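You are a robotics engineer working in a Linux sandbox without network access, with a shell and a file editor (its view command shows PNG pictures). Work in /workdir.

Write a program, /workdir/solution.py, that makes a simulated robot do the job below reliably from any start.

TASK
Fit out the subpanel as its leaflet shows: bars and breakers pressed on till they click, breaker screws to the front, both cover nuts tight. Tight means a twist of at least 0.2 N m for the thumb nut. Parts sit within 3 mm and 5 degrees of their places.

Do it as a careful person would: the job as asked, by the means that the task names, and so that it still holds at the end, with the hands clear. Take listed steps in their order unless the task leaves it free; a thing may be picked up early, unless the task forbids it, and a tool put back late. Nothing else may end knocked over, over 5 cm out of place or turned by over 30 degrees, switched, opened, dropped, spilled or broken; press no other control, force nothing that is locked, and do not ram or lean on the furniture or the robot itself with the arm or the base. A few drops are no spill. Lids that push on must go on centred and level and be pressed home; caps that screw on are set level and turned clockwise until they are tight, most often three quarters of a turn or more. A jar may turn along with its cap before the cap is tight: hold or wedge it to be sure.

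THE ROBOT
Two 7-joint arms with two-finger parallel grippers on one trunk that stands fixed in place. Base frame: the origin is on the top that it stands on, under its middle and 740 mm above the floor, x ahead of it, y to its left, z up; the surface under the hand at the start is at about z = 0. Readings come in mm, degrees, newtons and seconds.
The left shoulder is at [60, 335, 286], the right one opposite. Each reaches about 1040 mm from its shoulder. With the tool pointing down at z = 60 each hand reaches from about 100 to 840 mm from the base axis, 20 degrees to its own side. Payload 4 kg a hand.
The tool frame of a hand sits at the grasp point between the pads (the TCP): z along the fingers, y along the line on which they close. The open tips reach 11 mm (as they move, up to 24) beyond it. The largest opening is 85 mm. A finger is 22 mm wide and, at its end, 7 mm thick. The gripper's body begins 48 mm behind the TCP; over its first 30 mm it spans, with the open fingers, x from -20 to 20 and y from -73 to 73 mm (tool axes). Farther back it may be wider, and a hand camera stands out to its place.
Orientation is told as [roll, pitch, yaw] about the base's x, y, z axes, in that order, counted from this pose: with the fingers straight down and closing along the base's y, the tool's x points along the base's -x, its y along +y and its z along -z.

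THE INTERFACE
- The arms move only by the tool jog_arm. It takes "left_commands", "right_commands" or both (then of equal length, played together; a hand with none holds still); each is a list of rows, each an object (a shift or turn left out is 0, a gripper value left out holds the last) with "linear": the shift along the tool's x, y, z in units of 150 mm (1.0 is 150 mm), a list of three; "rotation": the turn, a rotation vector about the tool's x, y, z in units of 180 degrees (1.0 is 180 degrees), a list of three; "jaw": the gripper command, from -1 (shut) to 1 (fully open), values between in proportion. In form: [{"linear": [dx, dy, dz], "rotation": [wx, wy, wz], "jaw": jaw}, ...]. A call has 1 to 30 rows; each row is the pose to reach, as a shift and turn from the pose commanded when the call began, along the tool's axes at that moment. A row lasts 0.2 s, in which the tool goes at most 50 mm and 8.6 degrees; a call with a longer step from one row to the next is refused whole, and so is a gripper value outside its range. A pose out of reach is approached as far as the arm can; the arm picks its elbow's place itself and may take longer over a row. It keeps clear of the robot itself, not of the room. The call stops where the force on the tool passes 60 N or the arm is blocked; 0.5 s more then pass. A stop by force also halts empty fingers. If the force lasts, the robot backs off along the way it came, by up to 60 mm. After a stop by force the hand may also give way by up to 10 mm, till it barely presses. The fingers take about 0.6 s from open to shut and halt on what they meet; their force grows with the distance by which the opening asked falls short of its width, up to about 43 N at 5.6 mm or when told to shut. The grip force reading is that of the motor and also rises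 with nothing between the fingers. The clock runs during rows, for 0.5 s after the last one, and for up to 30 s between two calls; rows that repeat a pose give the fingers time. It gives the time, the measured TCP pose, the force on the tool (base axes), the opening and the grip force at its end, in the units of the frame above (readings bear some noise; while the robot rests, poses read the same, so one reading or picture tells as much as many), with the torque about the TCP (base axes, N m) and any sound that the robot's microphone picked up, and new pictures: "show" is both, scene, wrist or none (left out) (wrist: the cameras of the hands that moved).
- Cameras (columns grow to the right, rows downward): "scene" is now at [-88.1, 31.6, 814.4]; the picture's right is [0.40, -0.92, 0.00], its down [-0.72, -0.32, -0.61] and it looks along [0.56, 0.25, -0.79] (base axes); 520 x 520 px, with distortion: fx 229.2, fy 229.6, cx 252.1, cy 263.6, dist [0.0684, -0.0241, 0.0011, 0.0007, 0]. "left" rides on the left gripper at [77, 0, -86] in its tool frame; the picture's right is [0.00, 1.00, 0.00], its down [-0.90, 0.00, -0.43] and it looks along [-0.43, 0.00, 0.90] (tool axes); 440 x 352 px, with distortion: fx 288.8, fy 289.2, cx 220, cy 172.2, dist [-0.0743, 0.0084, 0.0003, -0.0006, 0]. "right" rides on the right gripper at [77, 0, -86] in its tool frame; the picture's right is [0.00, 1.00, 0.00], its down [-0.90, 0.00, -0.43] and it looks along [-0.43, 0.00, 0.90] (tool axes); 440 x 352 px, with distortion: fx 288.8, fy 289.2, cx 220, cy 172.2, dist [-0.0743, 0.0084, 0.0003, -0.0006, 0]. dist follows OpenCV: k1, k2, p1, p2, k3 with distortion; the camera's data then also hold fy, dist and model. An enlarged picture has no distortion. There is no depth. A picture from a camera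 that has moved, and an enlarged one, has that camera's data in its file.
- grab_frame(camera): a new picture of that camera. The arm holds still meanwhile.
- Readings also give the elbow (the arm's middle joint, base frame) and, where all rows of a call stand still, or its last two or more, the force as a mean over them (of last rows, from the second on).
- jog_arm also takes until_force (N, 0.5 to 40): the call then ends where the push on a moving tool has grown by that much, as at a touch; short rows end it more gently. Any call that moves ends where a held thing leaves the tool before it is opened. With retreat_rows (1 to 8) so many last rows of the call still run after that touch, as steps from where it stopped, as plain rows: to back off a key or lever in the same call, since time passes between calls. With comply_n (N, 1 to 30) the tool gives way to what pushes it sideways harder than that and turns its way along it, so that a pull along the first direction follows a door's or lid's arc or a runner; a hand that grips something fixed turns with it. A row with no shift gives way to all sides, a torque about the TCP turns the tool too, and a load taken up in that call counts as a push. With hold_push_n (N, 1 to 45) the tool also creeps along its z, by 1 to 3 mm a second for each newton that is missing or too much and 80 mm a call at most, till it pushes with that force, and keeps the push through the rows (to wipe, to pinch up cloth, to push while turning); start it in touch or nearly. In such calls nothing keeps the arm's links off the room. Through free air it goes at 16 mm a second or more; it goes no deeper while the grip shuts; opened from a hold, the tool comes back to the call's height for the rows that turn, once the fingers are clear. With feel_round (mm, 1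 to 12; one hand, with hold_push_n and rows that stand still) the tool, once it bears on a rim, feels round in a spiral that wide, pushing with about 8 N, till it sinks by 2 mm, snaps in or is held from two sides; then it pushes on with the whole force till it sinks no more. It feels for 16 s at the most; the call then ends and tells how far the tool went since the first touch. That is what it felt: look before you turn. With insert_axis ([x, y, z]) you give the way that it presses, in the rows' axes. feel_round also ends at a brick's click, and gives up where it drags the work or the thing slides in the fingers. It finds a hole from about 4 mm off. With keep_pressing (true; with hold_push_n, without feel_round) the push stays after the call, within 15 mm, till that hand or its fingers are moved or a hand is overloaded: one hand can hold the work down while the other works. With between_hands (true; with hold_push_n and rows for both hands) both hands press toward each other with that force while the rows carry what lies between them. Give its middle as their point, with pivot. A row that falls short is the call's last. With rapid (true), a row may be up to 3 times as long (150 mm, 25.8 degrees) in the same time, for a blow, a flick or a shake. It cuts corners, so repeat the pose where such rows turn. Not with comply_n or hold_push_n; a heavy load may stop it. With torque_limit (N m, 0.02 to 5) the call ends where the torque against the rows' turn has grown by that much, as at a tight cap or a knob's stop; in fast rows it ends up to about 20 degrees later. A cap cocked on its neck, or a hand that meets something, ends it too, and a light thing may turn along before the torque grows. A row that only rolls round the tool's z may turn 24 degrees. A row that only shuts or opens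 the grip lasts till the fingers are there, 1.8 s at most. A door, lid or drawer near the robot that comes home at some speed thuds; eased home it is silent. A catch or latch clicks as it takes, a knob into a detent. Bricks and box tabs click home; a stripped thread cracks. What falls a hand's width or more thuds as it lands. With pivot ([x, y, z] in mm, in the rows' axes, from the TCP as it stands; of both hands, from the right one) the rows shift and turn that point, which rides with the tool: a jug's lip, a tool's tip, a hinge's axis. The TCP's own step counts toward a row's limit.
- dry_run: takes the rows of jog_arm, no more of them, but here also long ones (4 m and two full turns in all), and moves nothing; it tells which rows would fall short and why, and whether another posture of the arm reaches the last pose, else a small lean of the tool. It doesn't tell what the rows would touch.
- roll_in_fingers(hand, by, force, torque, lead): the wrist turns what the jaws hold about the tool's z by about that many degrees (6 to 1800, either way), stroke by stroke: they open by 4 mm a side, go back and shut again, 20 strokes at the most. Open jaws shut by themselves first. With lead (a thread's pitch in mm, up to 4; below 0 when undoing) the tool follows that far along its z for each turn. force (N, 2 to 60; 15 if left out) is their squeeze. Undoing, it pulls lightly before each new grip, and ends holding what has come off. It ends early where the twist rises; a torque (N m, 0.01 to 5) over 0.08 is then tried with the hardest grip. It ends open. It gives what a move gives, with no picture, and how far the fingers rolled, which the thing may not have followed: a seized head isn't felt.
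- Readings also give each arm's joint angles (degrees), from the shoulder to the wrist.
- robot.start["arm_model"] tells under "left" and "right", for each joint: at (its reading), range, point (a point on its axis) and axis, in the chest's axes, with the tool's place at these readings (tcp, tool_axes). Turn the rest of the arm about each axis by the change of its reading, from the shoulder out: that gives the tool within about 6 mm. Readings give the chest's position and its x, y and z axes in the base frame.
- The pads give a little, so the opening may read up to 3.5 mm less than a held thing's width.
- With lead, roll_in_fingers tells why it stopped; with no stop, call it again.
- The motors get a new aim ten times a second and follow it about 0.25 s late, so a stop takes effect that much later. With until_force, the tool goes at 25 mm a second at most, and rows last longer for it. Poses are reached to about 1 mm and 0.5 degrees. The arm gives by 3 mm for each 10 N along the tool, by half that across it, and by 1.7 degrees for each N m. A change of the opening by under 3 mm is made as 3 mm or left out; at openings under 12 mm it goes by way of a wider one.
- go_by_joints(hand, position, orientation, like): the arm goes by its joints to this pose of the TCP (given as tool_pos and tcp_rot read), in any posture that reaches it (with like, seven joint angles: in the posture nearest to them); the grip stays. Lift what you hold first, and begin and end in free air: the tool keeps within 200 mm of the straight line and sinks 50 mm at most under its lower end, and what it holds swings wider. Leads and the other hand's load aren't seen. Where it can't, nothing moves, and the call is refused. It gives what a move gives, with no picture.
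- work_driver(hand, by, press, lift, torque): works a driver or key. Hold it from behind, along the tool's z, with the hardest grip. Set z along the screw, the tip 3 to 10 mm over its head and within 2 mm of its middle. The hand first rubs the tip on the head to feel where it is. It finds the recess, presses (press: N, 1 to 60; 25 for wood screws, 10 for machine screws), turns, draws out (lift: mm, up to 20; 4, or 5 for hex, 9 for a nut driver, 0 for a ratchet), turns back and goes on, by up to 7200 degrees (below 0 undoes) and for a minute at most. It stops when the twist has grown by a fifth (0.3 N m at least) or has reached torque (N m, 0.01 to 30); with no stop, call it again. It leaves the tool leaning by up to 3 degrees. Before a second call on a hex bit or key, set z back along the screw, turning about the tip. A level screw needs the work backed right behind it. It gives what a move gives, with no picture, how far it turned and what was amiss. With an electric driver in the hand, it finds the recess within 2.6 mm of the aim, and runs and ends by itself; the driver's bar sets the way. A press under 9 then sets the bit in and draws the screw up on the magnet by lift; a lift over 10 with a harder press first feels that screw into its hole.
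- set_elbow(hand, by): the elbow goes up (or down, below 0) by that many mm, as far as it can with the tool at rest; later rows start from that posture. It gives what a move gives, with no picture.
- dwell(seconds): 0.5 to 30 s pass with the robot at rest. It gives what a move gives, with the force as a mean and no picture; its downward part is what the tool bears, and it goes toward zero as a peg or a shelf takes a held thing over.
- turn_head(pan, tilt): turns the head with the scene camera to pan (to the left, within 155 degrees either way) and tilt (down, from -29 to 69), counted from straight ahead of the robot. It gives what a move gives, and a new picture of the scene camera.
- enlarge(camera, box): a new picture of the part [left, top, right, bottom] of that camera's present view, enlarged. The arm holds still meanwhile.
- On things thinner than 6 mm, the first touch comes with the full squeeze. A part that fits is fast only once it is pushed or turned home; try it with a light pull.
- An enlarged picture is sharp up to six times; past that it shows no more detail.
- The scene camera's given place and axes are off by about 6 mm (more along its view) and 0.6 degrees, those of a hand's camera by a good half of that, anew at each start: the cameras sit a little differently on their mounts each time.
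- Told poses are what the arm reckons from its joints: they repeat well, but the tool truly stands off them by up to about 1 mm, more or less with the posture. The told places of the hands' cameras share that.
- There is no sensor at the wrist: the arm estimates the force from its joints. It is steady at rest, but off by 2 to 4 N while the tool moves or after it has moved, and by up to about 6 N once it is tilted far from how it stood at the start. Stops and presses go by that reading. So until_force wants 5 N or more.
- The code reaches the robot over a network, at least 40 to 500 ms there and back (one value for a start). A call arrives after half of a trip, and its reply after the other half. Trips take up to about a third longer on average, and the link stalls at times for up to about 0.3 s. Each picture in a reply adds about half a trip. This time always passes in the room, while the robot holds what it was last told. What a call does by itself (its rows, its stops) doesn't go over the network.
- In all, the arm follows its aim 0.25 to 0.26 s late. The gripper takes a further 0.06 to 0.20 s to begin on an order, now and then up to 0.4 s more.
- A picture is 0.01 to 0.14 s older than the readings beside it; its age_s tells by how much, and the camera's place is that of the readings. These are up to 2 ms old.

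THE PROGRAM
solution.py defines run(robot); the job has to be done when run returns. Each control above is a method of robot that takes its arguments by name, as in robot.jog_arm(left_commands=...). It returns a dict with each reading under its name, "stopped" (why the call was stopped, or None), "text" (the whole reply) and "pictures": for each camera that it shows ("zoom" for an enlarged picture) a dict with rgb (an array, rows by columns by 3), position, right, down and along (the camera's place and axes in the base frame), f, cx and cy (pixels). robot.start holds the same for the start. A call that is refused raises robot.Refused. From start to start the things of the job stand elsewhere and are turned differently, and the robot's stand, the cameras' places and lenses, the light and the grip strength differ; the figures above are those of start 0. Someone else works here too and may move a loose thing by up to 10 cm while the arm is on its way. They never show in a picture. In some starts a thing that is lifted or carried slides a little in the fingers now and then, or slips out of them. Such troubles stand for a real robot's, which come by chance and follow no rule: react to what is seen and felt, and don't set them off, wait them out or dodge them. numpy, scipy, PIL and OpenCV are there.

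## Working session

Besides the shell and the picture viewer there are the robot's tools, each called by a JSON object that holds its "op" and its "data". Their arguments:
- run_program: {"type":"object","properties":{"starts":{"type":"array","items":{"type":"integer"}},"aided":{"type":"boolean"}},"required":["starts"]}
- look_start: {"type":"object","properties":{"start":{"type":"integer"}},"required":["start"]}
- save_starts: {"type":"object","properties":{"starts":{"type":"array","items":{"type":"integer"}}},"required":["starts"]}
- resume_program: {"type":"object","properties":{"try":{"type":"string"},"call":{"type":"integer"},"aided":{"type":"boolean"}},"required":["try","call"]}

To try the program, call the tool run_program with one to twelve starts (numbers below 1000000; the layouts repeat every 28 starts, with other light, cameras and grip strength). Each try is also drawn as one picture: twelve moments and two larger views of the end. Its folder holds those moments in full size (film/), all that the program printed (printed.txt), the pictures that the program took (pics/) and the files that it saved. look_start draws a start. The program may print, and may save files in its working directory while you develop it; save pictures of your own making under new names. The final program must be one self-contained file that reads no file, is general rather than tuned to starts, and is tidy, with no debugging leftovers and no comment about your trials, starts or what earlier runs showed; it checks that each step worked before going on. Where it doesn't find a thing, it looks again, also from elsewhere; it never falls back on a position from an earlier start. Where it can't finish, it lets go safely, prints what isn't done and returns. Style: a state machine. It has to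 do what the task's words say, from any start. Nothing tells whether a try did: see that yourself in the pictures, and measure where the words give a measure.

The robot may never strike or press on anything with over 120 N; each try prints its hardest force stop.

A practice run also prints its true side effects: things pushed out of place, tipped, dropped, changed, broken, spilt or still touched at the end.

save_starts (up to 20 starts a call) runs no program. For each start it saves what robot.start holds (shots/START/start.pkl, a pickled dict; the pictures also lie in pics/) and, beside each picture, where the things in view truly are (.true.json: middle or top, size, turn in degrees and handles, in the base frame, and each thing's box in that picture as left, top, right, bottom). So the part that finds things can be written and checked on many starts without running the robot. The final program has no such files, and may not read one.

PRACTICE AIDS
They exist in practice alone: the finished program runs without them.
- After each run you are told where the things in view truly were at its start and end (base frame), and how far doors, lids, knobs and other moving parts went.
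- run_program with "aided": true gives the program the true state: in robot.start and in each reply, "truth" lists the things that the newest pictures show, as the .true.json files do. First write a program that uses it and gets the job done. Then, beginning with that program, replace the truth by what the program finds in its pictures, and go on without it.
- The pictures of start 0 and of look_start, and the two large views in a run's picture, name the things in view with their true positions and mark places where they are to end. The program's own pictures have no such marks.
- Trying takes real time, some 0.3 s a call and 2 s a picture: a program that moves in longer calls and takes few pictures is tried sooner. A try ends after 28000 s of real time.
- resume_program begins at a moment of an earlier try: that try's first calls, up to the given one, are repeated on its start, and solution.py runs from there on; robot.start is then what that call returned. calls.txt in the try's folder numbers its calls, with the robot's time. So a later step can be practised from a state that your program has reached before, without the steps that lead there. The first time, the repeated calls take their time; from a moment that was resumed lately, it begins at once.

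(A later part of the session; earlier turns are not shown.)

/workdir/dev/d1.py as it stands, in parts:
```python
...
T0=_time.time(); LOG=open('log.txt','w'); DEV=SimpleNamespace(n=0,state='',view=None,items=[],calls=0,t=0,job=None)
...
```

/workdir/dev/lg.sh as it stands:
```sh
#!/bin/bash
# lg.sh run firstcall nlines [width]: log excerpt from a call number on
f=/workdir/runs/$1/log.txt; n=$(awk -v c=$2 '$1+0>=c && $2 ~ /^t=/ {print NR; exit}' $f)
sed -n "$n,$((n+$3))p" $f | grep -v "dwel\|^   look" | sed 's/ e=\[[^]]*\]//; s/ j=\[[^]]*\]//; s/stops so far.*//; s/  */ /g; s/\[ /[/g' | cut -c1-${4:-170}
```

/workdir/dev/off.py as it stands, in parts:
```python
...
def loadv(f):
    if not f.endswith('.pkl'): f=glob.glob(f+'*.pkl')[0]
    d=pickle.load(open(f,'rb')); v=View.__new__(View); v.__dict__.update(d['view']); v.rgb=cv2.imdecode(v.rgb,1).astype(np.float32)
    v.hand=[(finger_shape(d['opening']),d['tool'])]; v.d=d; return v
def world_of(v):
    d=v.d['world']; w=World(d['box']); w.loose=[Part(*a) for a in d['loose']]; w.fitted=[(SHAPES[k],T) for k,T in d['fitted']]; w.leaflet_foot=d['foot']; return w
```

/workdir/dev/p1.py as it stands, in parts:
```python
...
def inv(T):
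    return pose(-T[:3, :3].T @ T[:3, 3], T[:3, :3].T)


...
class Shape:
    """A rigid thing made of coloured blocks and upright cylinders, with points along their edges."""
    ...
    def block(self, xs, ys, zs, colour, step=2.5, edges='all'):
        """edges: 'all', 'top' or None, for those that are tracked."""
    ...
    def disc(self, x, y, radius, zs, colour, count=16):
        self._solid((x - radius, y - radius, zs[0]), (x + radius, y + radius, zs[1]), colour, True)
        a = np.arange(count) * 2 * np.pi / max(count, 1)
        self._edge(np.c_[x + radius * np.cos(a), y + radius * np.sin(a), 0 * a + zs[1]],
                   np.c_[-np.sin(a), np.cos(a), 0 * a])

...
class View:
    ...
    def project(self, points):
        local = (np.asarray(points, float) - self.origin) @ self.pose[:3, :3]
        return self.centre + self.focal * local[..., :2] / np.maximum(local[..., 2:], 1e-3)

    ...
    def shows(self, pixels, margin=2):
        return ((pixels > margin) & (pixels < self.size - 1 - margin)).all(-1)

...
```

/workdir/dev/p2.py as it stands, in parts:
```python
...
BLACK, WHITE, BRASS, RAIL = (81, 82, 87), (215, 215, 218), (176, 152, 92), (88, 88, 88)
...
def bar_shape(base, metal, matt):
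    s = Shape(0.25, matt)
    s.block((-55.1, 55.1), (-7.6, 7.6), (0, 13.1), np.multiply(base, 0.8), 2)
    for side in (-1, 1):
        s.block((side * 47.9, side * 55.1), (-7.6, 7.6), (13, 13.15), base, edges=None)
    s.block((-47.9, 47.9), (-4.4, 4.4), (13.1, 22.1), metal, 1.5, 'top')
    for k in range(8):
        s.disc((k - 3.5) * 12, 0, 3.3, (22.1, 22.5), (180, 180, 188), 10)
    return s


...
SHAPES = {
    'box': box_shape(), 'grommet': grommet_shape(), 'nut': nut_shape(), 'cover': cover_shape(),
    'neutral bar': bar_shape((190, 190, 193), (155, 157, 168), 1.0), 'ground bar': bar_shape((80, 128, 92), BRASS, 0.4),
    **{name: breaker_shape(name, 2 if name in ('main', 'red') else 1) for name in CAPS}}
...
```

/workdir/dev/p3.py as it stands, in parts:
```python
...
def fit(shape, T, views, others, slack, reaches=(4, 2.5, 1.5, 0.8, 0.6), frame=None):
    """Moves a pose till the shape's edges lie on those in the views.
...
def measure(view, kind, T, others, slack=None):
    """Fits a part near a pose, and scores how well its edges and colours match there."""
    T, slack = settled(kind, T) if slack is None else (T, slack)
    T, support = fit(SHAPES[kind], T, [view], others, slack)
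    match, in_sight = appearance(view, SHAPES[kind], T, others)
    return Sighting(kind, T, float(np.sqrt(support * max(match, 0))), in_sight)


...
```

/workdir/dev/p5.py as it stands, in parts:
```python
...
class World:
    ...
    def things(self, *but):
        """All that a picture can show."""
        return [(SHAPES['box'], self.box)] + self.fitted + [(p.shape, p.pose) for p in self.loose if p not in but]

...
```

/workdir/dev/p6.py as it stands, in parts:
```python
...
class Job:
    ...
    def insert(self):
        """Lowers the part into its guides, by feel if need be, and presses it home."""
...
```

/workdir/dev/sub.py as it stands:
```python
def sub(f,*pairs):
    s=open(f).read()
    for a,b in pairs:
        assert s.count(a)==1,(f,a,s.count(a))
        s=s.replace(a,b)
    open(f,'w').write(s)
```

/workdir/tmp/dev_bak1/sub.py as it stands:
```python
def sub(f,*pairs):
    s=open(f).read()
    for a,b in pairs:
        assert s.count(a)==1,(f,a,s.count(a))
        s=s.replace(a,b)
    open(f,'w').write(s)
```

View /workdir/tmp/m.png

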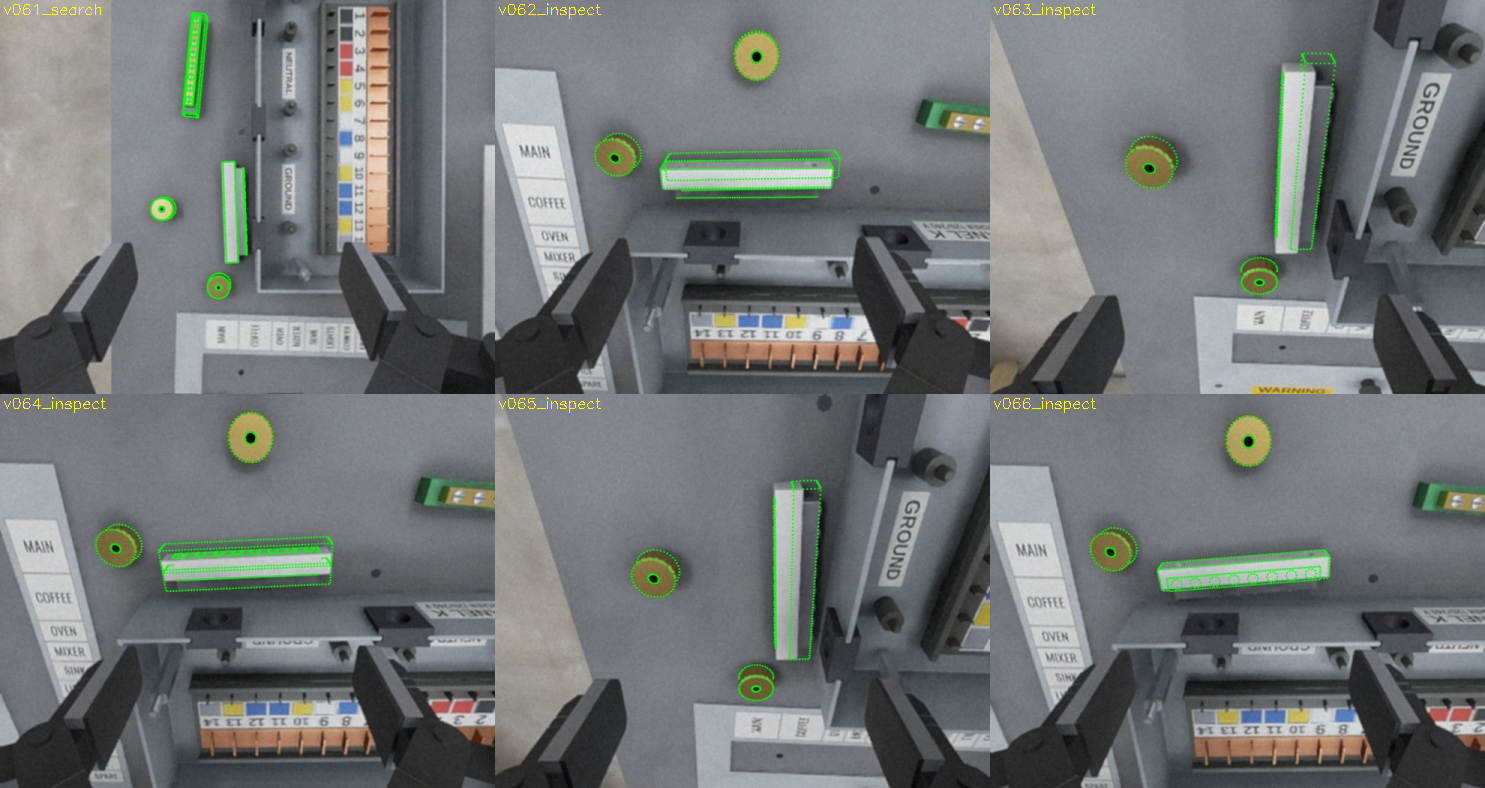

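View /workdir/tmp/m2.png

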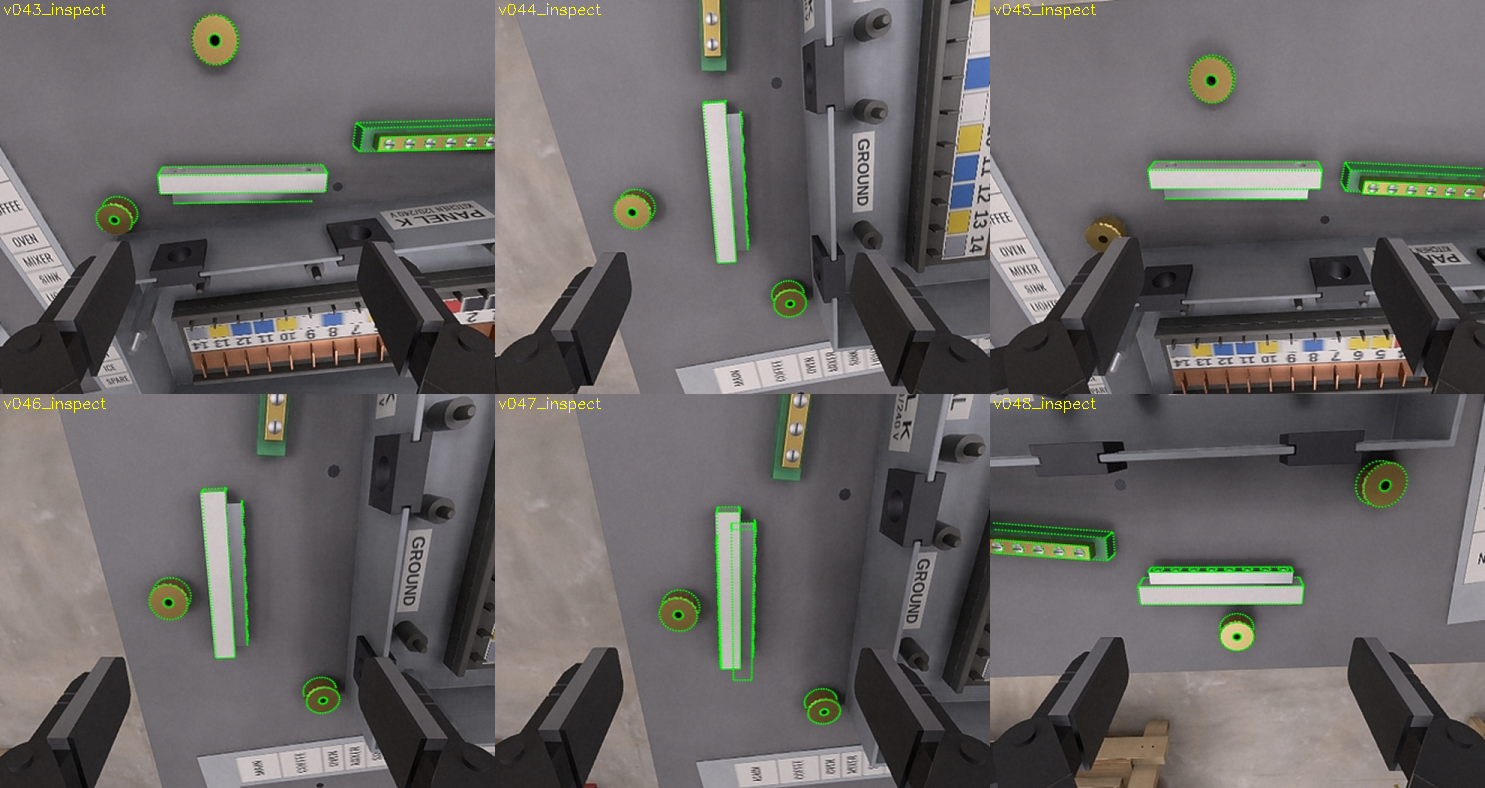

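```bash
cd /workdir; cat dev/off.py; for s in 0 2 6 7; do echo == $s; grep -n "FORCED\|TROUBLE" runs/026_start$s/log.txt | cut -c1-100; done; grep "plan .* bar\|take_in.*bar\|confirm.*bar" runs/026_start7/log.txt | sed 's/  */ /g' | cut -c1-200 | tail -50
```

```text
import pickle,glob,sys,time,json
for _f in sorted(glob.glob('/workdir/dev/p[0-9].py')): exec(compile(open(_f).read(),_f,'exec'))
from lib import rpy2R
def hand_of(l):
    T=pose(l['left_tool_pos'],rpy2R(l['left_tcp_rot'])); w=l['left_width']/2
    s=Shape(); tip=24.3-0.94*(57.15-np.sqrt(57.15**2-(w-4.9)**2))
    for k in (-1,1):
        s.block((-13,13),(k*(w-2),k*(w+9)),(tip-40,tip+2),UNKNOWN,edges=None)
        s.block((-20,20),(k*(w-3),k*(w+35)),(tip-75,tip-33),UNKNOWN,edges=None)
    return [(s,T)]
def load(f,mount=np.eye(4)):
    d=pickle.load(open(f,'rb')); v=View(d['pic'],mount,hand_of(d['last'])); v.d=d; return v
def overlay(v,items,k=2):
    im=cv2.resize(v.rgb.clip(0,255).astype(np.uint8),None,fx=k,fy=k,interpolation=cv2.INTER_CUBIC)
    for shape,T in items:
        e=Edges(v,shape,T,[o for o in items if o[1] is not T]+v.hand)
        if len(e.points)<2: continue
        e.find(T,0.8)
        for p,w,m in zip(v.project(apply(T,e.points)),e.weight,e.misses(T)):
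            c=(0,255,0) if (w>0 and abs(m)<0.45) else (255,0,0) if w>0 else (255,0,255)
            cv2.circle(im,tuple(np.int32(((p+.5)*k-.5)*8)),8,c,-1,cv2.LINE_AA,3)
    return im[...,::-1].copy()
np.set_printoptions(suppress=True,linewidth=160,precision=2)
def loadv(f):
    if not f.endswith('.pkl'): f=glob.glob(f+'*.pkl')[0]
    d=pickle.load(open(f,'rb')); v=View.__new__(View); v.__dict__.update(d['view']); v.rgb=cv2.imdecode(v.rgb,1).astype(np.float32)
    v.hand=[(finger_shape(d['opening']),d['tool'])]; v.d=d; return v
def world_of(v):
    d=v.d['world']; w=World(d['box']); w.loose=[Part(*a) for a in d['loose']]; w.fitted=[(SHAPES[k],T) for k,T in d['fitted']]; w.leaflet_foot=d['foot']; return w
== 0
18:  TROUBLE go_by_joints was refused: it found no way there; nothing moved
88:FORCED DROP grommet tilt -26
244:FORCED DROP grommet tilt 18
446:FORCED DROP neutral bar tilt -29
514:  TROUBLE the finger tips missed the neutral bar
534:  TROUBLE the finger tips missed the neutral bar
645:  TROUBLE the finger tips missed the neutral bar
709:  TROUBLE no neutral bar was found that can be grasped
== 2
129:FORCED DROP grommet tilt -21
308:FORCED DROP neutral bar tilt 3
375:  TROUBLE the finger tips missed the neutral bar
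487:FORCED DROP ground bar tilt 20
672:FORCED DROP red tilt -12
798:FORCED DROP yellow tilt 0
867:FORCED DROP yellow tilt -8
1034:FORCED DROP blue tilt -17
1229:FORCED DROP yellow tilt 6
1410:  TROUBLE stopped in row 4 (left hand): the held thing left the tool; the commanded pose is now
1503:  TROUBLE no blue was found that can be grasped
1593:  TROUBLE no blue was found that can be grasped
== 6
118:FORCED DROP grommet tilt -28
288:FORCED DROP neutral bar tilt 18
439:FORCED DROP red tilt -5
655:FORCED DROP yellow tilt -3
741:FORCED DROP yellow tilt 0
868:FORCED DROP white tilt -20
972:FORCED DROP blue tilt -15
1041:FORCED DROP white tilt -18
1052:  TROUBLE no white was found that can be grasped
1124:  TROUBLE no white was found that can be grasped
== 7
118:FORCED DROP grommet tilt -21
240:FORCED DROP neutral bar tilt 3
339:  TROUBLE the finger tips missed the neutral bar
 plan set down neutral bar [478.7 352.2 7.5] yaw 177 w 22/36 spin -3 lean [-0.1 -0. ] to [477.2 374.9]
 plan stroke neutral bar [477.2 374.9 7.2] yaw 180 w 0/0 spin -90 lean [-0. 0.] to [477.2 367.3]
 confirm neutral bar [477.2 374.9] -> neutral bar score 0.59 sight 1.00 moved [-1. 0.3 0.8][-0.1 0.3 0.1] True 
 plan stroke neutral bar [478.2 375.8 7.5] yaw -180 w 0/0 spin -90 lean [-0. -0.] to [478.2 368.2]
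 plan fit neutral bar [478.2 368.2 0. ] yaw 0 w 15/29 spin 0 lean [ 0. -0.] to [615.8 267.8]
 confirm neutral bar [478.2 368.2] -> neutral bar score 0.00 sight 1.00 moved [17.5 -0.5 0. ][ 0. 0. -0.9] False REMOVED
 take_in v045_inspect 7.3s fallen=True new ['nut [410. 431. 3.] 68 up0.8 s0.76', 'neutral bar [490. 371. 8.] -1 up-0.0 s0.57'] gone ['neutral bar [478. 368. 0.] 0 up1.0 s0.00'] missing {}
 plan stroke neutral bar [489.6 371. 7.6] yaw -1 w 0/0 spin 89 lean [-0. 0.] to [489.7 378.6]
 confirm neutral bar [489.6 371. ] -> neutral bar score 0.57 sight 1.00 moved [-1. -0. 1.3][-0. 0. 0.] True 
 take_in v046_inspect 8.0s fallen=True new ['nut [414. 429. -0.] -0 up1.0 s0.80', 'neutral bar [479. 350. 8.] 179 up-0.0 s0.57'] gone [] missing {}
 plan set down neutral bar [479.2 350.1 7.6] yaw 179 w 22/30 spin -1 lean [-0.1 -0. ] to [477.2 374.9]
 plan stroke neutral bar [685.4 413.6 7.5] yaw 135 w 0/0 spin 45 lean [-0. 0.] to [680. 408.2]
 confirm neutral bar [685.4 413.6] -> neutral bar score 0.55 sight 1.00 moved [ 0.2 -0. 0.8][ 0.1 -0.2 0.1] True 
 plan stroke neutral bar [685.8 414.2 7.4] yaw 135 w 0/0 spin 45 lean [0. 0.] to [680.4 408.9]
 plan fit neutral bar [680.4 408.9 0. ] yaw -45 w 15/29 spin -45 lean [ 0. -0.] to [615.8 267.8]
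 confirm neutral bar [680.4 408.9] -> neutral bar score 0.18 sight 1.00 moved [0.8 2.4 0. ][-0. 0. 0.1] False REMOVED
 take_in v050_inspect 6.9s fallen=True new ['neutral bar [671. 397. 8.] 135 up-0.0 s0.74'] gone ['neutral bar [680. 409. 0.] -45 up1.0 s0.18'] missing {}
 plan set down neutral bar [670.9 397.1 7.6] yaw 135 w 22/36 spin -45 lean [-0. -0.] to [657.3 410.4]
 confirm neutral bar [670.9 397.1] -> neutral bar score 0.75 sight 1.00 moved [-0. -0. -0.1][ 0. 0. -0.] True 
 plan set down neutral bar [670.8 397. 7.5] yaw 135 w 22/36 spin -45 lean [-0.1 -0. ] to [657.3 410.4]
 plan stroke neutral bar [657.3 410.4 7.5] yaw 180 w 0/0 spin -90 lean [-0. 0.] to [657.3 402.8]
 confirm neutral bar [657.3 410.4] -> neutral bar score 0.59 sight 1.00 moved [-1.5 0. 1.4][-0.1 0. 0.1] True 
 plan stroke neutral bar [658.9 411.7 7.5] yaw 180 w 0/0 spin -90 lean [ 0. -0.] to [658.8 404.1]
 plan fit neutral bar [658.8 404.1 0. ] yaw -0 w 15/29 spin -0 lean [ 0. -0.] to [615.8 267.8]
 confirm neutral bar [658.8 404.1] -> neutral bar score 0.00 sight 1.00 moved [16.2 -1.4 -0. ][0. 0. 2.] False REMOVED
 take_in v055_inspect 3.7s fallen=True new ['neutral bar [659. 406. 8.] 2 up-0.0 s0.60'] gone ['neutral bar [659. 404. 0.] -0 up1.0 s0.00'] missing {}
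 plan stroke neutral bar [658.6 405.6 7.6] yaw 2 w 0/0 spin 92 lean [0. 0.] to [658.4 413.2]
 confirm neutral bar [658.6 405.6] -> neutral bar score 0.61 sight 1.00 moved [ 0.1 -0. 1.3][ 0. -0. -0.] True 
 take_in v056_inspect 3.1s fallen=True new ['neutral bar [659. 384. 8.] -178 up-0.0 s0.63'] gone [] missing {}
 plan set down neutral bar [659.1 384.4 7.7] yaw -178 w 22/30 spin 2 lean [-0.1 -0. ] to [657.3 410.4]
 plan stroke neutral bar [657.3 410.4 7.5] yaw 180 w 0/0 spin -90 lean [-0. 0.] to [657.3 402.8]
 confirm neutral bar [657.3 410.4] -> neutral bar score 0.56 sight 1.00 moved [0.8 0.1 1.5][-0.1 -0.3 0.1] True 
 plan stroke neutral bar [656.5 411.9 7.6] yaw 179 w 0/0 spin -91 lean [-0. 0.] to [656.4 404.3]
 plan fit neutral bar [656.4 404.3 0. ] yaw -1 w 15/29 spin -1 lean [ 0. -0.] to [615.8 267.8]
 confirm neutral bar [656.4 404.3] -> neutral bar score 0.00 sight 1.00 moved [17.4 -0.4 -0. ][ 0. 0. -0.1] False REMOVED
 take_in v060_inspect 3.7s fallen=True new ['neutral bar [659. 407. 8.] -1 up-0.0 s0.61'] gone ['neutral bar [656. 404. 0.] -1 up1.0 s0.00'] missing {}
 plan stroke neutral bar [659.4 407.2 7.6] yaw -1 w 0/0 spin 89 lean [-0. -0.] to [659.5 414.8]
 confirm neutral bar [659.4 407.2] -> neutral bar score 0.61 sight 1.00 moved [ 0.2 -0. 1.5][ 0. -0.1 -0. ] True 
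 take_in v061_inspect 3.4s fallen=True new ['neutral bar [659. 386. 8.] 179 up-0.0 s0.65'] gone [] missing {}
 plan set down neutral bar [659.4 385.8 7.5] yaw 179 w 22/30 spin -1 lean [-0.1 -0. ] to [657.3 410.4]
 plan stroke neutral bar [657.3 410.4 7.5] yaw 180 w 0/0 spin -90 lean [-0. 0.] to [657.3 402.8]
 confirm neutral bar [657.3 410.4] -> neutral bar score 0.57 sight 1.00 moved [-2.2 0.1 1.3][-0.1 -0. 0.1] True 
 plan stroke neutral bar [659.7 411.7 7.5] yaw 180 w 0/0 spin -90 lean [-0. 0.] to [659.7 404.1]
 plan fit neutral bar [659.7 404.1 0. ] yaw -0 w 15/29 spin -0 lean [ 0. -0.] to [615.8 267.8]
 confirm neutral bar [659.7 404.1] -> neutral bar score 0.00 sight 1.00 moved [12.9 -2.6 -0. ][ 0. -0. -0.2] False REMOVED
 take_in v065_inspect 3.4s fallen=True new ['neutral bar [654. 405. 8.] -1 up-0.0 s0.59'] gone ['neutral bar [660. 404. 0.] -0 up1.0 s0.00'] missing {}
 plan stroke neutral bar [653.6 404.7 7.6] yaw -1 w 0/0 spin 89 lean [-0. -0.] to [653.7 412.3]
 confirm neutral bar [653.6 404.7] -> neutral bar score 0.61 sight 1.00 moved [ 6.9 -0.1 1.3][ 0. 0. -0.] True 
 take_in v066_inspect 4.0s fallen=True new ['neutral bar [660. 383. 8.] 180 up-0.0 s0.62'] gone [] missing {}
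 plan set down neutral bar [660.5 383.5 7.6] yaw 180 w 22/30 spin -0 lean [-0.1 0. ] to [657.3 410.4]
```

```bash
cd /workdir; dev/lg.sh 026_start2 223 45 200
```

```text
 223 t=484 jog_2 p=[440.7 368.3 27. ] s=-90 l=[1. 0.] F=[4. -0.6 -1.5] w=34.8 g=0.1 
choose [neutral bar #4] t=484 effort=18
 plan stroke neutral bar [452.7 384.9 7. ] yaw -90 w 0/0 spin -0 lean [-0. 0.] to [460.3 384.9]
inspect [neutral bar #4] t=484 effort=19
 224 t=486 jog_6 p=[439.7 368.4 117.8] s=-90 l=[1. 0.] F=[3.3 2. -1.5] w=34.8 g=0.0 
 225 t=489 jog_13 p=[457.9 385.9 117.4] s=0 l=[-0. -0.] F=[1.8 0.6 -1.3] w=85.1 g=0.0 
 confirm neutral bar [452.7 384.9] -> neutral bar score 0.79 sight 1.00 moved [-1.3 0.4 0.4][-0.2 -0.6 -0.2] True 
 take_in v051_inspect 0.4s fallen=True new [] gone [] missing {}
choose [neutral bar #4] t=489 effort=19
 plan stroke neutral bar [452.3 386.2 7.4] yaw -91 w 0/0 spin -1 lean [0. -0.] to [459.9 386.1]
stroke [neutral bar #4] t=489 effort=20
 227 t=491 jog_2 p=[457.3 387. 117.1] s=-1 l=[-0. -0.] F=[2.5 1. -1.9] w=0.0 g=38.4 
 228 t=495 jog_15T p=[457.6 387. 47.4] s=-1 l=[-0. -0.] F=[3.2 -0.3 -0.3] w=0.0 g=38.8 
 229 t=496 jog_2T p=[457.6 387. 47.4] s=-1 l=[-0. -0.] F=[3.4 -0.2 -0.1] w=0.0 g=38.5 
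 230 t=497 jog_2T p=[457.4 385.5 47.2] s=-1 l=[-0. -0.] F=[2. 0.5 -1.1] w=0.0 g=37.9 
 231 t=498 jog_2T p=[457.3 385.5 47.2] s=-1 l=[-0. -0.] F=[2.2 0.5 -1.2] w=0.0 g=39.0 
 232 t=499 jog_6T p=[457.3 386.4 39.1] s=-1 l=[-0. -0.] F=[3. 0. -0.6] w=0.0 g=38.1 TOUCH 
 233 t=500 jog_2 p=[457.5 386.4 39. ] s=-1 l=[-0. -0.] F=[2.2 -0.3 3.6] w=0.0 g=38.2 
 234 t=504 jog_16 p=[485.5 385.9 32.3] s=-1 l=[-0. -0.] F=[2.1 0.7 -0.1] w=0.0 g=38.7 
choose [neutral bar #4] t=504 effort=20
 plan fit neutral bar [459.9 386.1 0. ] yaw 89 w 15/29 spin 89 lean [0. -0.] to [616.1 266.5]
inspect [neutral bar #4] t=504 effort=21
 235 t=506 jog_6 p=[485.3 385.8 117.5] s=-1 l=[-0. -0.] F=[2.9 -0.6 -0.9] w=0.0 g=37.5 
 236 t=509 jog_13 p=[460.2 386.2 117.1] s=89 l=[-0. -0.] F=[2.9 -0.8 -0.7] w=84.7 g=0.1 
 confirm neutral bar [459.9 386.1] -> neutral bar score 0.51 sight 1.00 moved [-0.7 0.7 0.1][-0.1 0.1 0.5] True 
 take_in v052_inspect 4.6s fallen=True new [] gone [] missing {}
choose [neutral bar #4] t=509 effort=21
 plan fit neutral bar [456.2 385.6 -0.1] yaw 90 w 15/29 spin 90 lean [-0.1 0. ] to [616.1 266.5]
grasp [neutral bar #4] t=509 effort=22
 238 t=516 jog_2 p=[456.1 385.9 116.7] s=89 l=[-0. -0.] F=[1.5 -1.4 -0.6] w=29.6 g=0.1 
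 239 t=520 jog_20T p=[456. 385.5 26.7] s=89 l=[-0. -0.] F=[2. -0.2 -1.5] w=29.6 g=0.1 
 measure neutral bar score 0.68 sight 1.00 moved [-0. 0.2 -0.3][0.1 -0.1 0. ]
 241 t=522 jog_2 p=[456.2 385.5 27. ] s=89 l=[-0. -0.] F=[2.2 -0.3 -1.2] w=15.2 g=47.9 
carry [neutral bar #4] t=522 effort=22
 242 t=523 jog_3 p=[455.8 385.5 28.4] s=89 l=[-0. -0.] F=[2.1 0.1 -1.9] w=14.8 g=47.6 
 243 t=525 jog_6 p=[456.3 385.5 120.2] s=89 l=[0. -0.] F=[2.3 1.9 -3.4] w=14.8 g=47.9 
 244 t=528 jog_13 p=[615.7 266.3 120.1] s=-0 l=[-1. 0.] F=[2. -0.5 -3. ] w=14.8 g=47.2 
 held neutral bar change [1.2 -0.4 -1.2][0. 0. -0.3] supports [0.59, 0.6, 0.51, 0.44]
align [neutral bar #4] t=528 effort=22
 246 t=529 jog_2 p=[615.3 267.3 121. ] s=-0 l=[-1. 0.] F=[2.5 0.2 -2.7] w=14.8 g=48.3 
 247 t=532 jog_13T p=[614.6 266.9 63.6] s=-0 l=[-0. 0.] F=[3.3 -1.1 -2.2] w=14.8 g=48.1 
```

```bash
cd /workdir/dev; cat > /tmp/crop.py <<'E'
import sys; sys.path.insert(0,'/workdir/dev')
exec(open('/workdir/dev/off.py').read())
items=[('026_start0',61,(458,330)),('026_start0',62,(458,330)),('026_start0',63,(458,330)),('026_start0',66,(458,330)),('026_start2',44,(490,362)),('026_start2',45,(490,362)),('026_start2',48,(490,390)),('026_start2',51,(445,386)),
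('026_start7',45,(480,365)),('026_start7',46,(480,360)),('026_start7',49,(690,420)),('026_start7',50,(678,405)),('026_start7',54,(658,415)),('026_start7',55,(658,400)),('026_start7',56,(658,400)),('026_start7',61,(658,400))]
out=[]
for r,n,(x,y) in items:
    v=loadv(f'/workdir/runs/{r}/v{n:03d}'); c=v.project((x,y,8)); s=v.focal/np.linalg.norm(v.origin-(x,y,8))*70
    M=np.array([[2*s/360,0,c[0]-s],[0,2*s/360,c[1]-s]])
    im=cv2.warpAffine(v.rgb,M,(360,360),flags=cv2.INTER_CUBIC|cv2.WARP_INVERSE_MAP).clip(0,255).astype(np.uint8)
    cv2.putText(im,f'{r[-1]} v{n} g{v.grey.mean():.0f}',(3,14),0,.5,(255,255,0)); out.append(im)
cv2.imwrite('/workdir/tmp/m.png',np.vstack([np.hstack(out[i:i+4]) for i in range(0,16,4)])[...,::-1])
E
python /tmp/crop.py
```

```text
(no output)
```

View /workdir/tmp/m.png

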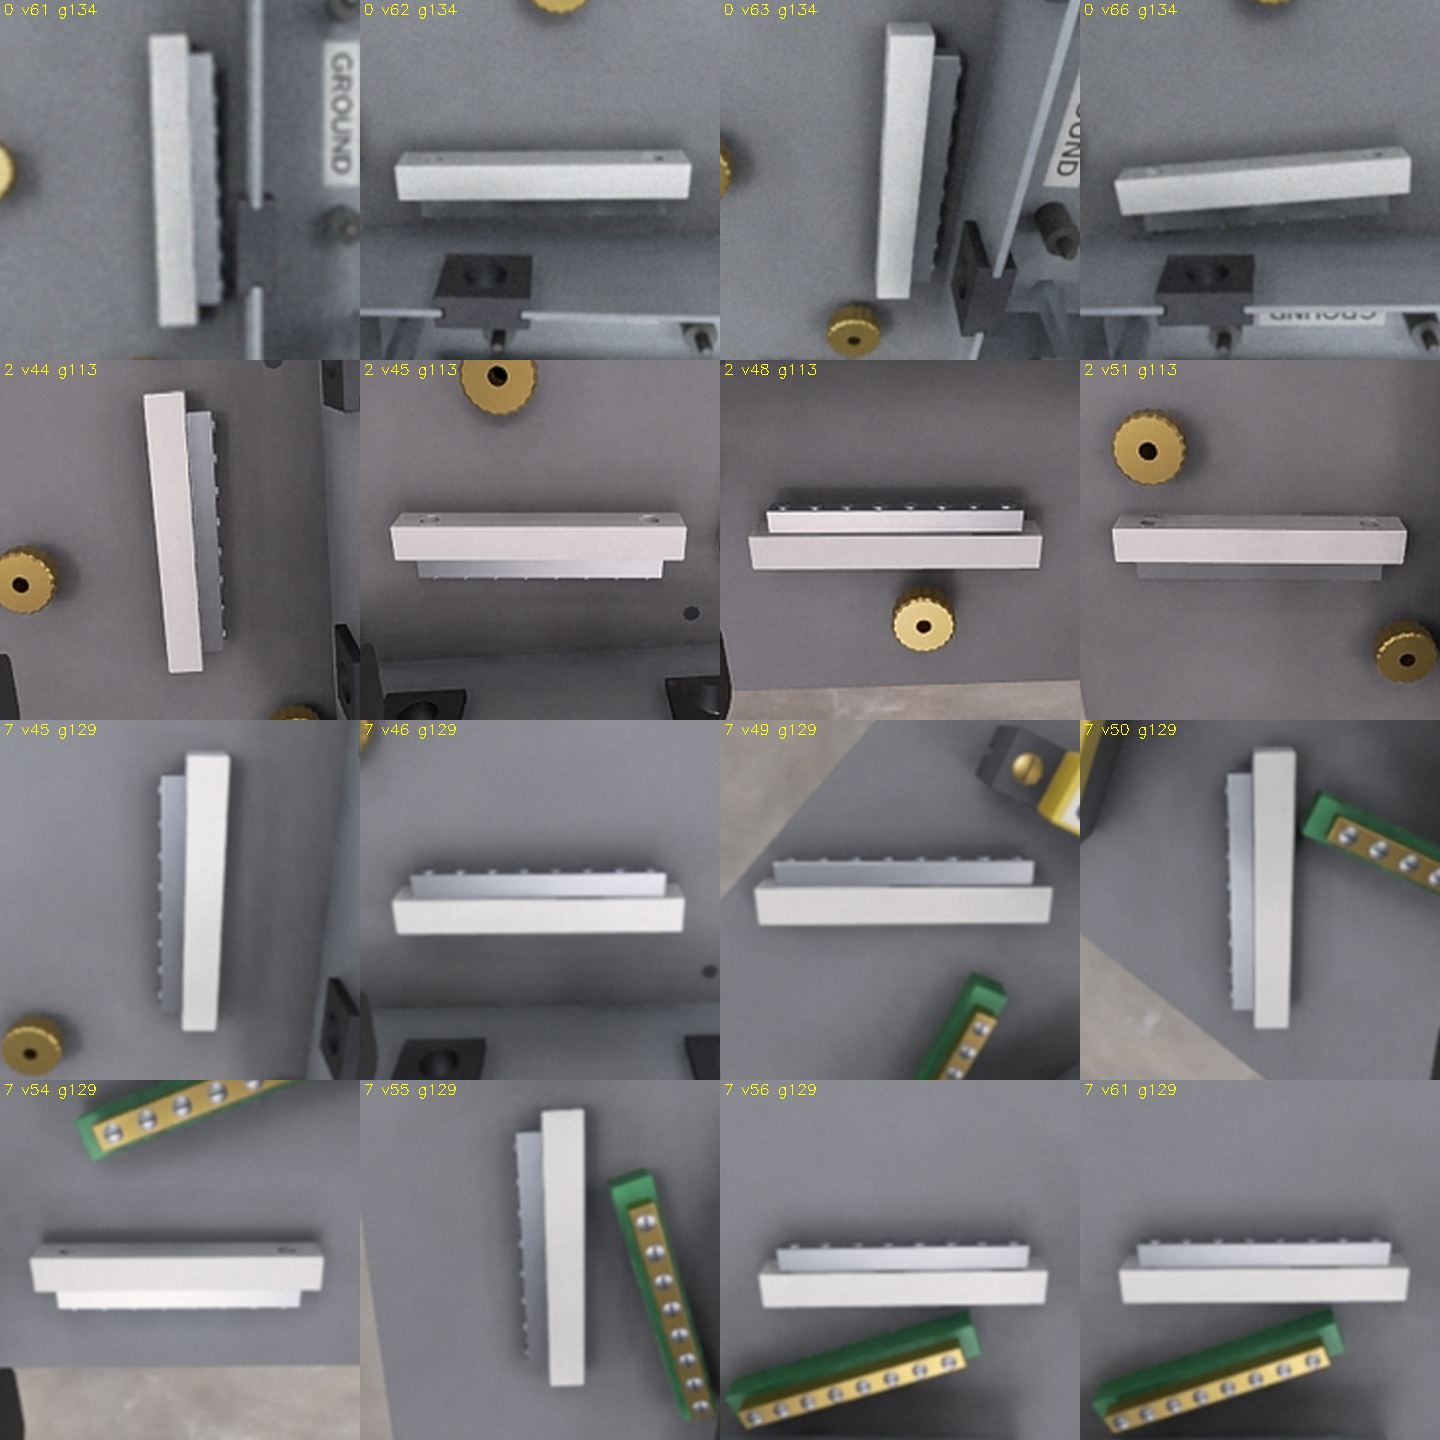

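```bash
cd /workdir/dev; nproc; cat > t22.py <<'E'
import sys; sys.path.insert(0,'/workdir/dev')
exec(open('/workdir/dev/off.py').read())
old={k:SHAPES[k] for k in ('neutral bar','ground bar')}
def bar2(base, metal, matt, sh=0.4):
    s = Shape(sh, matt)
    s.block((-55.1, 55.1), (-7.6, 7.6), (0, 13.1), base, 2)
    s.block((-47.9, 47.9), (-7.5, 7.5), (13, 13.15), np.multiply(base, 0.8), edges=None)
    s.block((-47.9, 47.9), (-4.4, 4.4), (13.1, 22.1), metal, 1.5, 'top')
    for k in range(8):
        s.disc((k - 3.5) * 12, 0, 3.3, (22.1, 22.5), (180, 180, 188), 10)
    return s
variants={'old':old}
for sh in (.3,.4): variants[f'n{sh}']={'neutral bar':bar2((190,190,193),(155,157,168),1.0,sh),'ground bar':bar2((80,128,92),BRASS,.4,sh)}
res={}
for r in ['025_start0','025_start1','025_start8','025_start9','026_start6']:
    for f in sorted(glob.glob(f'/workdir/runs/{r}/v*.pkl'))[8:75]:
        v=loadv(f)
        if not v.d['world']: continue
        w=world_of(v); st=f.split('_')[-1][:-4]
        for p in w.loose:
            if 'bar' in p.kind and p.upright and v.shows(v.project(p.middle),20):
                row=[]
                for name,S in variants.items():
                    SHAPES.update(S); s=measure(v,p.kind,p.pose,w.things(p)); row.append((s.score,s.in_sight,*(inv(p.pose)@s.pose)[:2,3]))
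                if row[0][1]>.8 and row[0][0]>.3: res.setdefault((p.kind,'loose'),[]).append(row)
        m=v.d['move']
        if v.d['held'] is not None and 'bar' in m['part'][0]:
            row=[]
            for name,S in variants.items():
                SHAPES.update(S); T0=v.d['tool']@v.d['held']; T,sup=fit(S[m['part'][0]],T0,[v],w.things(),(3,1.5,3,.6,1.5,.6),(3,2,1.2,.8,.6)); row.append((sup,1,*(inv(T0)@T)[:2,3]))
            res.setdefault((m['part'][0],'held'),[]).append(row)
for k,a in res.items():
    a=np.array(a); print(k,len(a),'mean',a[:,:,0].mean(0),'p10',np.percentile(a[:,:,0],10,axis=0),'rms',np.sqrt((a[:,:,2:]**2).mean(0)).ravel())
E
time python t22.py
```

```text
2
('ground bar', 'loose') 35 mean [0.85 0.85 0.85] p10 [0.75 0.77 0.75] rms [0.87 0.95 0.92 0.95 0.84 0.95]
('neutral bar', 'loose') 16 mean [0.61 0.62 0.61] p10 [0.49 0.5  0.48] rms [0.9  1.12 0.9  1.12 0.9  1.12]
('neutral bar', 'held') 8 mean [0.45 0.48 0.45] p10 [0.36 0.4  0.36] rms [0.51 0.5  0.5  0.5  0.51 0.5 ]
('ground bar', 'held') 11 mean [0.86 0.87 0.87] p10 [0.82 0.83 0.83] rms [0.61 0.69 0.7  0.68 0.61 0.69]
real	0m11.808s
user	0m11.644s
sys	0m0.203s
```

```bash
cd /workdir/dev; python - <<'E'
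from sub import sub
sub('p2.py',("""    s = Shape(0.25, matt)
    s.block((-55.1, 55.1), (-7.6, 7.6), (0, 13.1), np.multiply(base, 0.8), 2)
    for side in (-1, 1):
        s.block((side * 47.9, side * 55.1), (-7.6, 7.6), (13, 13.15), base, edges=None)
""","""    s = Shape(0.3, matt)
    s.block((-55.1, 55.1), (-7.6, 7.6), (0, 13.1), base, 2)
    s.block((-47.9, 47.9), (-7.5, 7.5), (13, 13.15), np.multiply(base, 0.8), edges=None)
"""))
E
grep "take_in" ../runs/026_start2/log.txt | sed 's/  */ /g' | cut -c1-260 | tail -75
```

```text
 take_in v135_search 15.3s fallen=True new [] gone [] missing {'yellow': 1}
 take_in v136_search 15.1s fallen=True new [] gone [] missing {'yellow': 1}
 take_in v137_search 15.1s fallen=True new ['nut [465. 421. 13.] 102 up0.0 s0.58'] gone ['nut [525. 456. 13.] -166 up-0.0 s0.39'] missing {'yellow': 1}
 take_in v138_search 16.6s fallen=True new [] gone [] missing {'yellow': 1}
 take_in v139_search 14.2s fallen=True new [] gone [] missing {'yellow': 1}
 take_in v140_search 18.5s fallen=True new ['nut [715. 485. 13.] 2 up-0.0 s0.60'] gone ['nut [465. 420. 13.] 105 up0.0 s0.59'] missing {'yellow': 1}
 take_in v141_search 16.3s fallen=True new [] gone [] missing {'yellow': 1}
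 take_in v142_search 19.8s fallen=True new [] gone ['nut [715. 485. 13.] 2 up-0.0 s0.25'] missing {'yellow': 1, 'nut': 1}
 take_in v143_search 14.9s fallen=True new [] gone [] missing {'yellow': 1, 'nut': 1}
 take_in v144_search 11.4s fallen=True new [] gone [] missing {'yellow': 1, 'nut': 1}
 take_in v145_search 12.8s fallen=True new [] gone [] missing {'yellow': 1, 'nut': 1}
 take_in v146_search 8.2s fallen=True new [] gone [] missing {'yellow': 1, 'nut': 1}
 take_in v147_search 17.4s fallen=True new [] gone [] missing {'yellow': 1, 'nut': 1}
 take_in v148_search 14.1s fallen=True new [] gone [] missing {'yellow': 1, 'nut': 1}
 take_in v149_search 7.4s fallen=True new [] gone [] missing {'yellow': 1, 'nut': 1}
 take_in v150_search 5.0s fallen=True new [] gone [] missing {'yellow': 1, 'nut': 1}
 take_in v151_search 15.2s fallen=True new [] gone [] missing {'yellow': 1, 'nut': 1}
 take_in v152_search 9.2s fallen=True new [] gone [] missing {'yellow': 1, 'nut': 1}
 take_in v153_inspect 13.2s fallen=True new [] gone [] missing {'yellow': 1, 'nut': 1}
 take_in v156_inspect 18.7s fallen=True new [] gone [] missing {'yellow': 1, 'nut': 1}
 take_in v160_inspect 7.5s fallen=True new [] gone [] missing {'yellow': 1, 'nut': 1}
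 take_in v162_search 27.4s fallen=True new ['blue [1021. 137. 9.] -112 up-0.0 s0.92', 'blue [949. 108. 9.] -129 up-0.0 s0.82'] gone ['blue [1012. 134. 0.] 30 up1.0 s0.14'] missing {'yellow': 1, 'nut': 1}
 take_in v163_search 9.3s fallen=True new [] gone [] missing {'yellow': 1, 'nut': 1}
 take_in v164_search 3.2s fallen=True new [] gone [] missing {'yellow': 1, 'nut': 1}
 take_in v165_search 17.7s fallen=True new [] gone [] missing {'yellow': 1, 'nut': 1}
 take_in v166_search 7.5s fallen=True new [] gone [] missing {'yellow': 1, 'nut': 1}
 take_in v167_search 16.4s fallen=True new [] gone [] missing {'yellow': 1, 'nut': 1}
 take_in v168_search 15.5s fallen=True new [] gone [] missing {'yellow': 1, 'nut': 1}
 take_in v169_search 12.6s fallen=True new [] gone [] missing {'yellow': 1, 'nut': 1}
 take_in v170_search 6.6s fallen=True new [] gone [] missing {'yellow': 1, 'nut': 1}
 take_in v171_search 15.8s fallen=True new ['nut [714. 485. 13.] 2 up-0.0 s0.65'] gone [] missing {'yellow': 1}
 take_in v172_search 13.6s fallen=True new [] gone [] missing {'yellow': 1}
 take_in v173_search 14.5s fallen=True new [] gone ['nut [714. 485. 13.] 2 up-0.0 s0.29'] missing {'yellow': 1, 'nut': 1}
 take_in v174_search 13.4s fallen=True new ['yellow [521. 415. 9.] -59 up0.0 s0.65'] gone [] missing {'nut': 1}
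 take_in v175_search 16.7s fallen=True new ['nut [524. 455. 13.] -167 up-0.0 s0.84'] gone ['yellow [521. 413. 9.] -17 up0.0 s0.63'] missing {'yellow': 1}
 take_in v176_search 8.7s fallen=True new [] gone [] missing {'yellow': 1}
 take_in v177_search 12.5s fallen=True new [] gone [] missing {'yellow': 1}
 take_in v178_search 13.3s fallen=True new [] gone [] missing {'yellow': 1}
 take_in v179_search 10.6s fallen=True new [] gone [] missing {'yellow': 1}
 take_in v180_search 15.8s fallen=True new [] gone [] missing {'yellow': 1}
 take_in v181_search 12.9s fallen=True new ['nut [503. 472. 13.] 2 up-0.0 s0.60'] gone [] missing {'yellow': 1}
 take_in v182_search 13.0s fallen=True new [] gone [] missing {'yellow': 1}
 take_in v183_search 23.5s fallen=True new ['yellow [521. 415. 9.] -52 up0.0 s0.62'] gone ['nut [503. 472. 13.] 2 up-0.0 s0.42'] missing {'blue': 2, 'nut': 1}
 take_in v184_search 20.6s fallen=True new [] gone [] missing {'blue': 2, 'nut': 1}
 take_in v185_search 17.6s fallen=True new [] gone [] missing {'blue': 2, 'nut': 1}
 take_in v186_search 29.2s fallen=True new ['nut [525. 456. 13.] -166 up-0.0 s0.82'] gone ['yellow [521. 413. 9.] -25 up0.0 s0.63'] missing {'blue': 2, 'yellow': 1}
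 take_in v187_search 12.7s fallen=True new [] gone [] missing {'blue': 2, 'yellow': 1}
 take_in v188_search 23.1s fallen=True new [] gone [] missing {'blue': 2, 'yellow': 1}
 take_in v189_search 27.1s fallen=True new ['blue [949. 107. 9.] -66 up0.0 s0.93'] gone [] missing {'blue': 1, 'yellow': 1}
 take_in v190_search 24.6s fallen=True new [] gone [] missing {'blue': 1, 'yellow': 1}
 take_in v191_search 20.7s fallen=True new [] gone [] missing {'blue': 1, 'yellow': 1}
 take_in v192_search 28.8s fallen=True new [] gone [] missing {'blue': 1, 'yellow': 1}
 take_in v193_search 20.9s fallen=True new ['yellow [519. 415. 9.] -71 up0.0 s0.60'] gone ['nut [526. 456. 13.] -172 up0.0 s0.58'] missing {'blue': 1, 'nut': 1}
 take_in v194_search 18.6s fallen=True new [] gone [] missing {'blue': 1, 'nut': 1}
 take_in v195_search 21.3s fallen=True new [] gone [] missing {'blue': 1, 'nut': 1}
 take_in v196_search 10.9s fallen=True new [] gone [] missing {'blue': 1, 'nut': 1}
 take_in v197_search 25.4s fallen=True new [] gone [] missing {'blue': 1, 'nut': 1}
 take_in v198_search 16.5s fallen=True new [] gone [] missing {'blue': 1, 'nut': 1}
 take_in v199_search 25.1s fallen=True new ['blue [1021. 137. 9.] -112 up-0.0 s0.92'] gone [] missing {'nut': 1}
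 take_in v200_search 3.0s fallen=True new [] gone [] missing {'nut': 1}
 take_in v201_search 14.0s fallen=True new [] gone [] missing {'nut': 1}
 take_in v202_search 9.3s fallen=True new [] gone [] missing {'nut': 1}
 take_in v203_search 15.0s fallen=True new [] gone [] missing {'nut': 1}
 take_in v204_search 25.5s fallen=True new [] gone [] missing {'blue': 2, 'nut': 1}
 take_in v205_search 22.3s fallen=True new [] gone [] missing {'blue': 2, 'nut': 1}
 take_in v206_search 19.5s fallen=True new [] gone [] missing {'blue': 2, 'nut': 1}
 take_in v207_search 31.2s fallen=True new ['nut [501. 452. 13.] -163 up-0.0 s0.69'] gone ['yellow [521. 414. 9.] -38 up0.0 s0.64'] missing {'blue': 2, 'yellow': 1}
 take_in v208_search 11.7s fallen=True new [] gone [] missing {'blue': 2, 'yellow': 1}
 take_in v209_search 22.5s fallen=True new [] gone [] missing {'blue': 2, 'yellow': 1}
 take_in v210_search 25.7s fallen=True new ['blue [949. 107. 9.] -68 up0.0 s0.92'] gone [] missing {'blue': 1, 'yellow': 1}
 take_in v211_search 22.6s fallen=True new [] gone [] missing {'blue': 1, 'yellow': 1}
 take_in v212_search 19.7s fallen=True new [] gone [] missing {'blue': 1, 'yellow': 1}
 take_in v213_search 27.1s fallen=True new [] gone [] missing {'blue': 1, 'yellow': 1}
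 take_in v214_search 20.4s fallen=True new ['yellow [519. 415. 9.] -77 up0.0 s0.57'] gone ['nut [505. 454. 13.] -170 up0.0 s0.50'] missing {'blue': 1, 'nut': 1}
 take_in v215_search 18.8s fallen=True new [] gone [] missing {'blue': 1, 'nut': 1}
```

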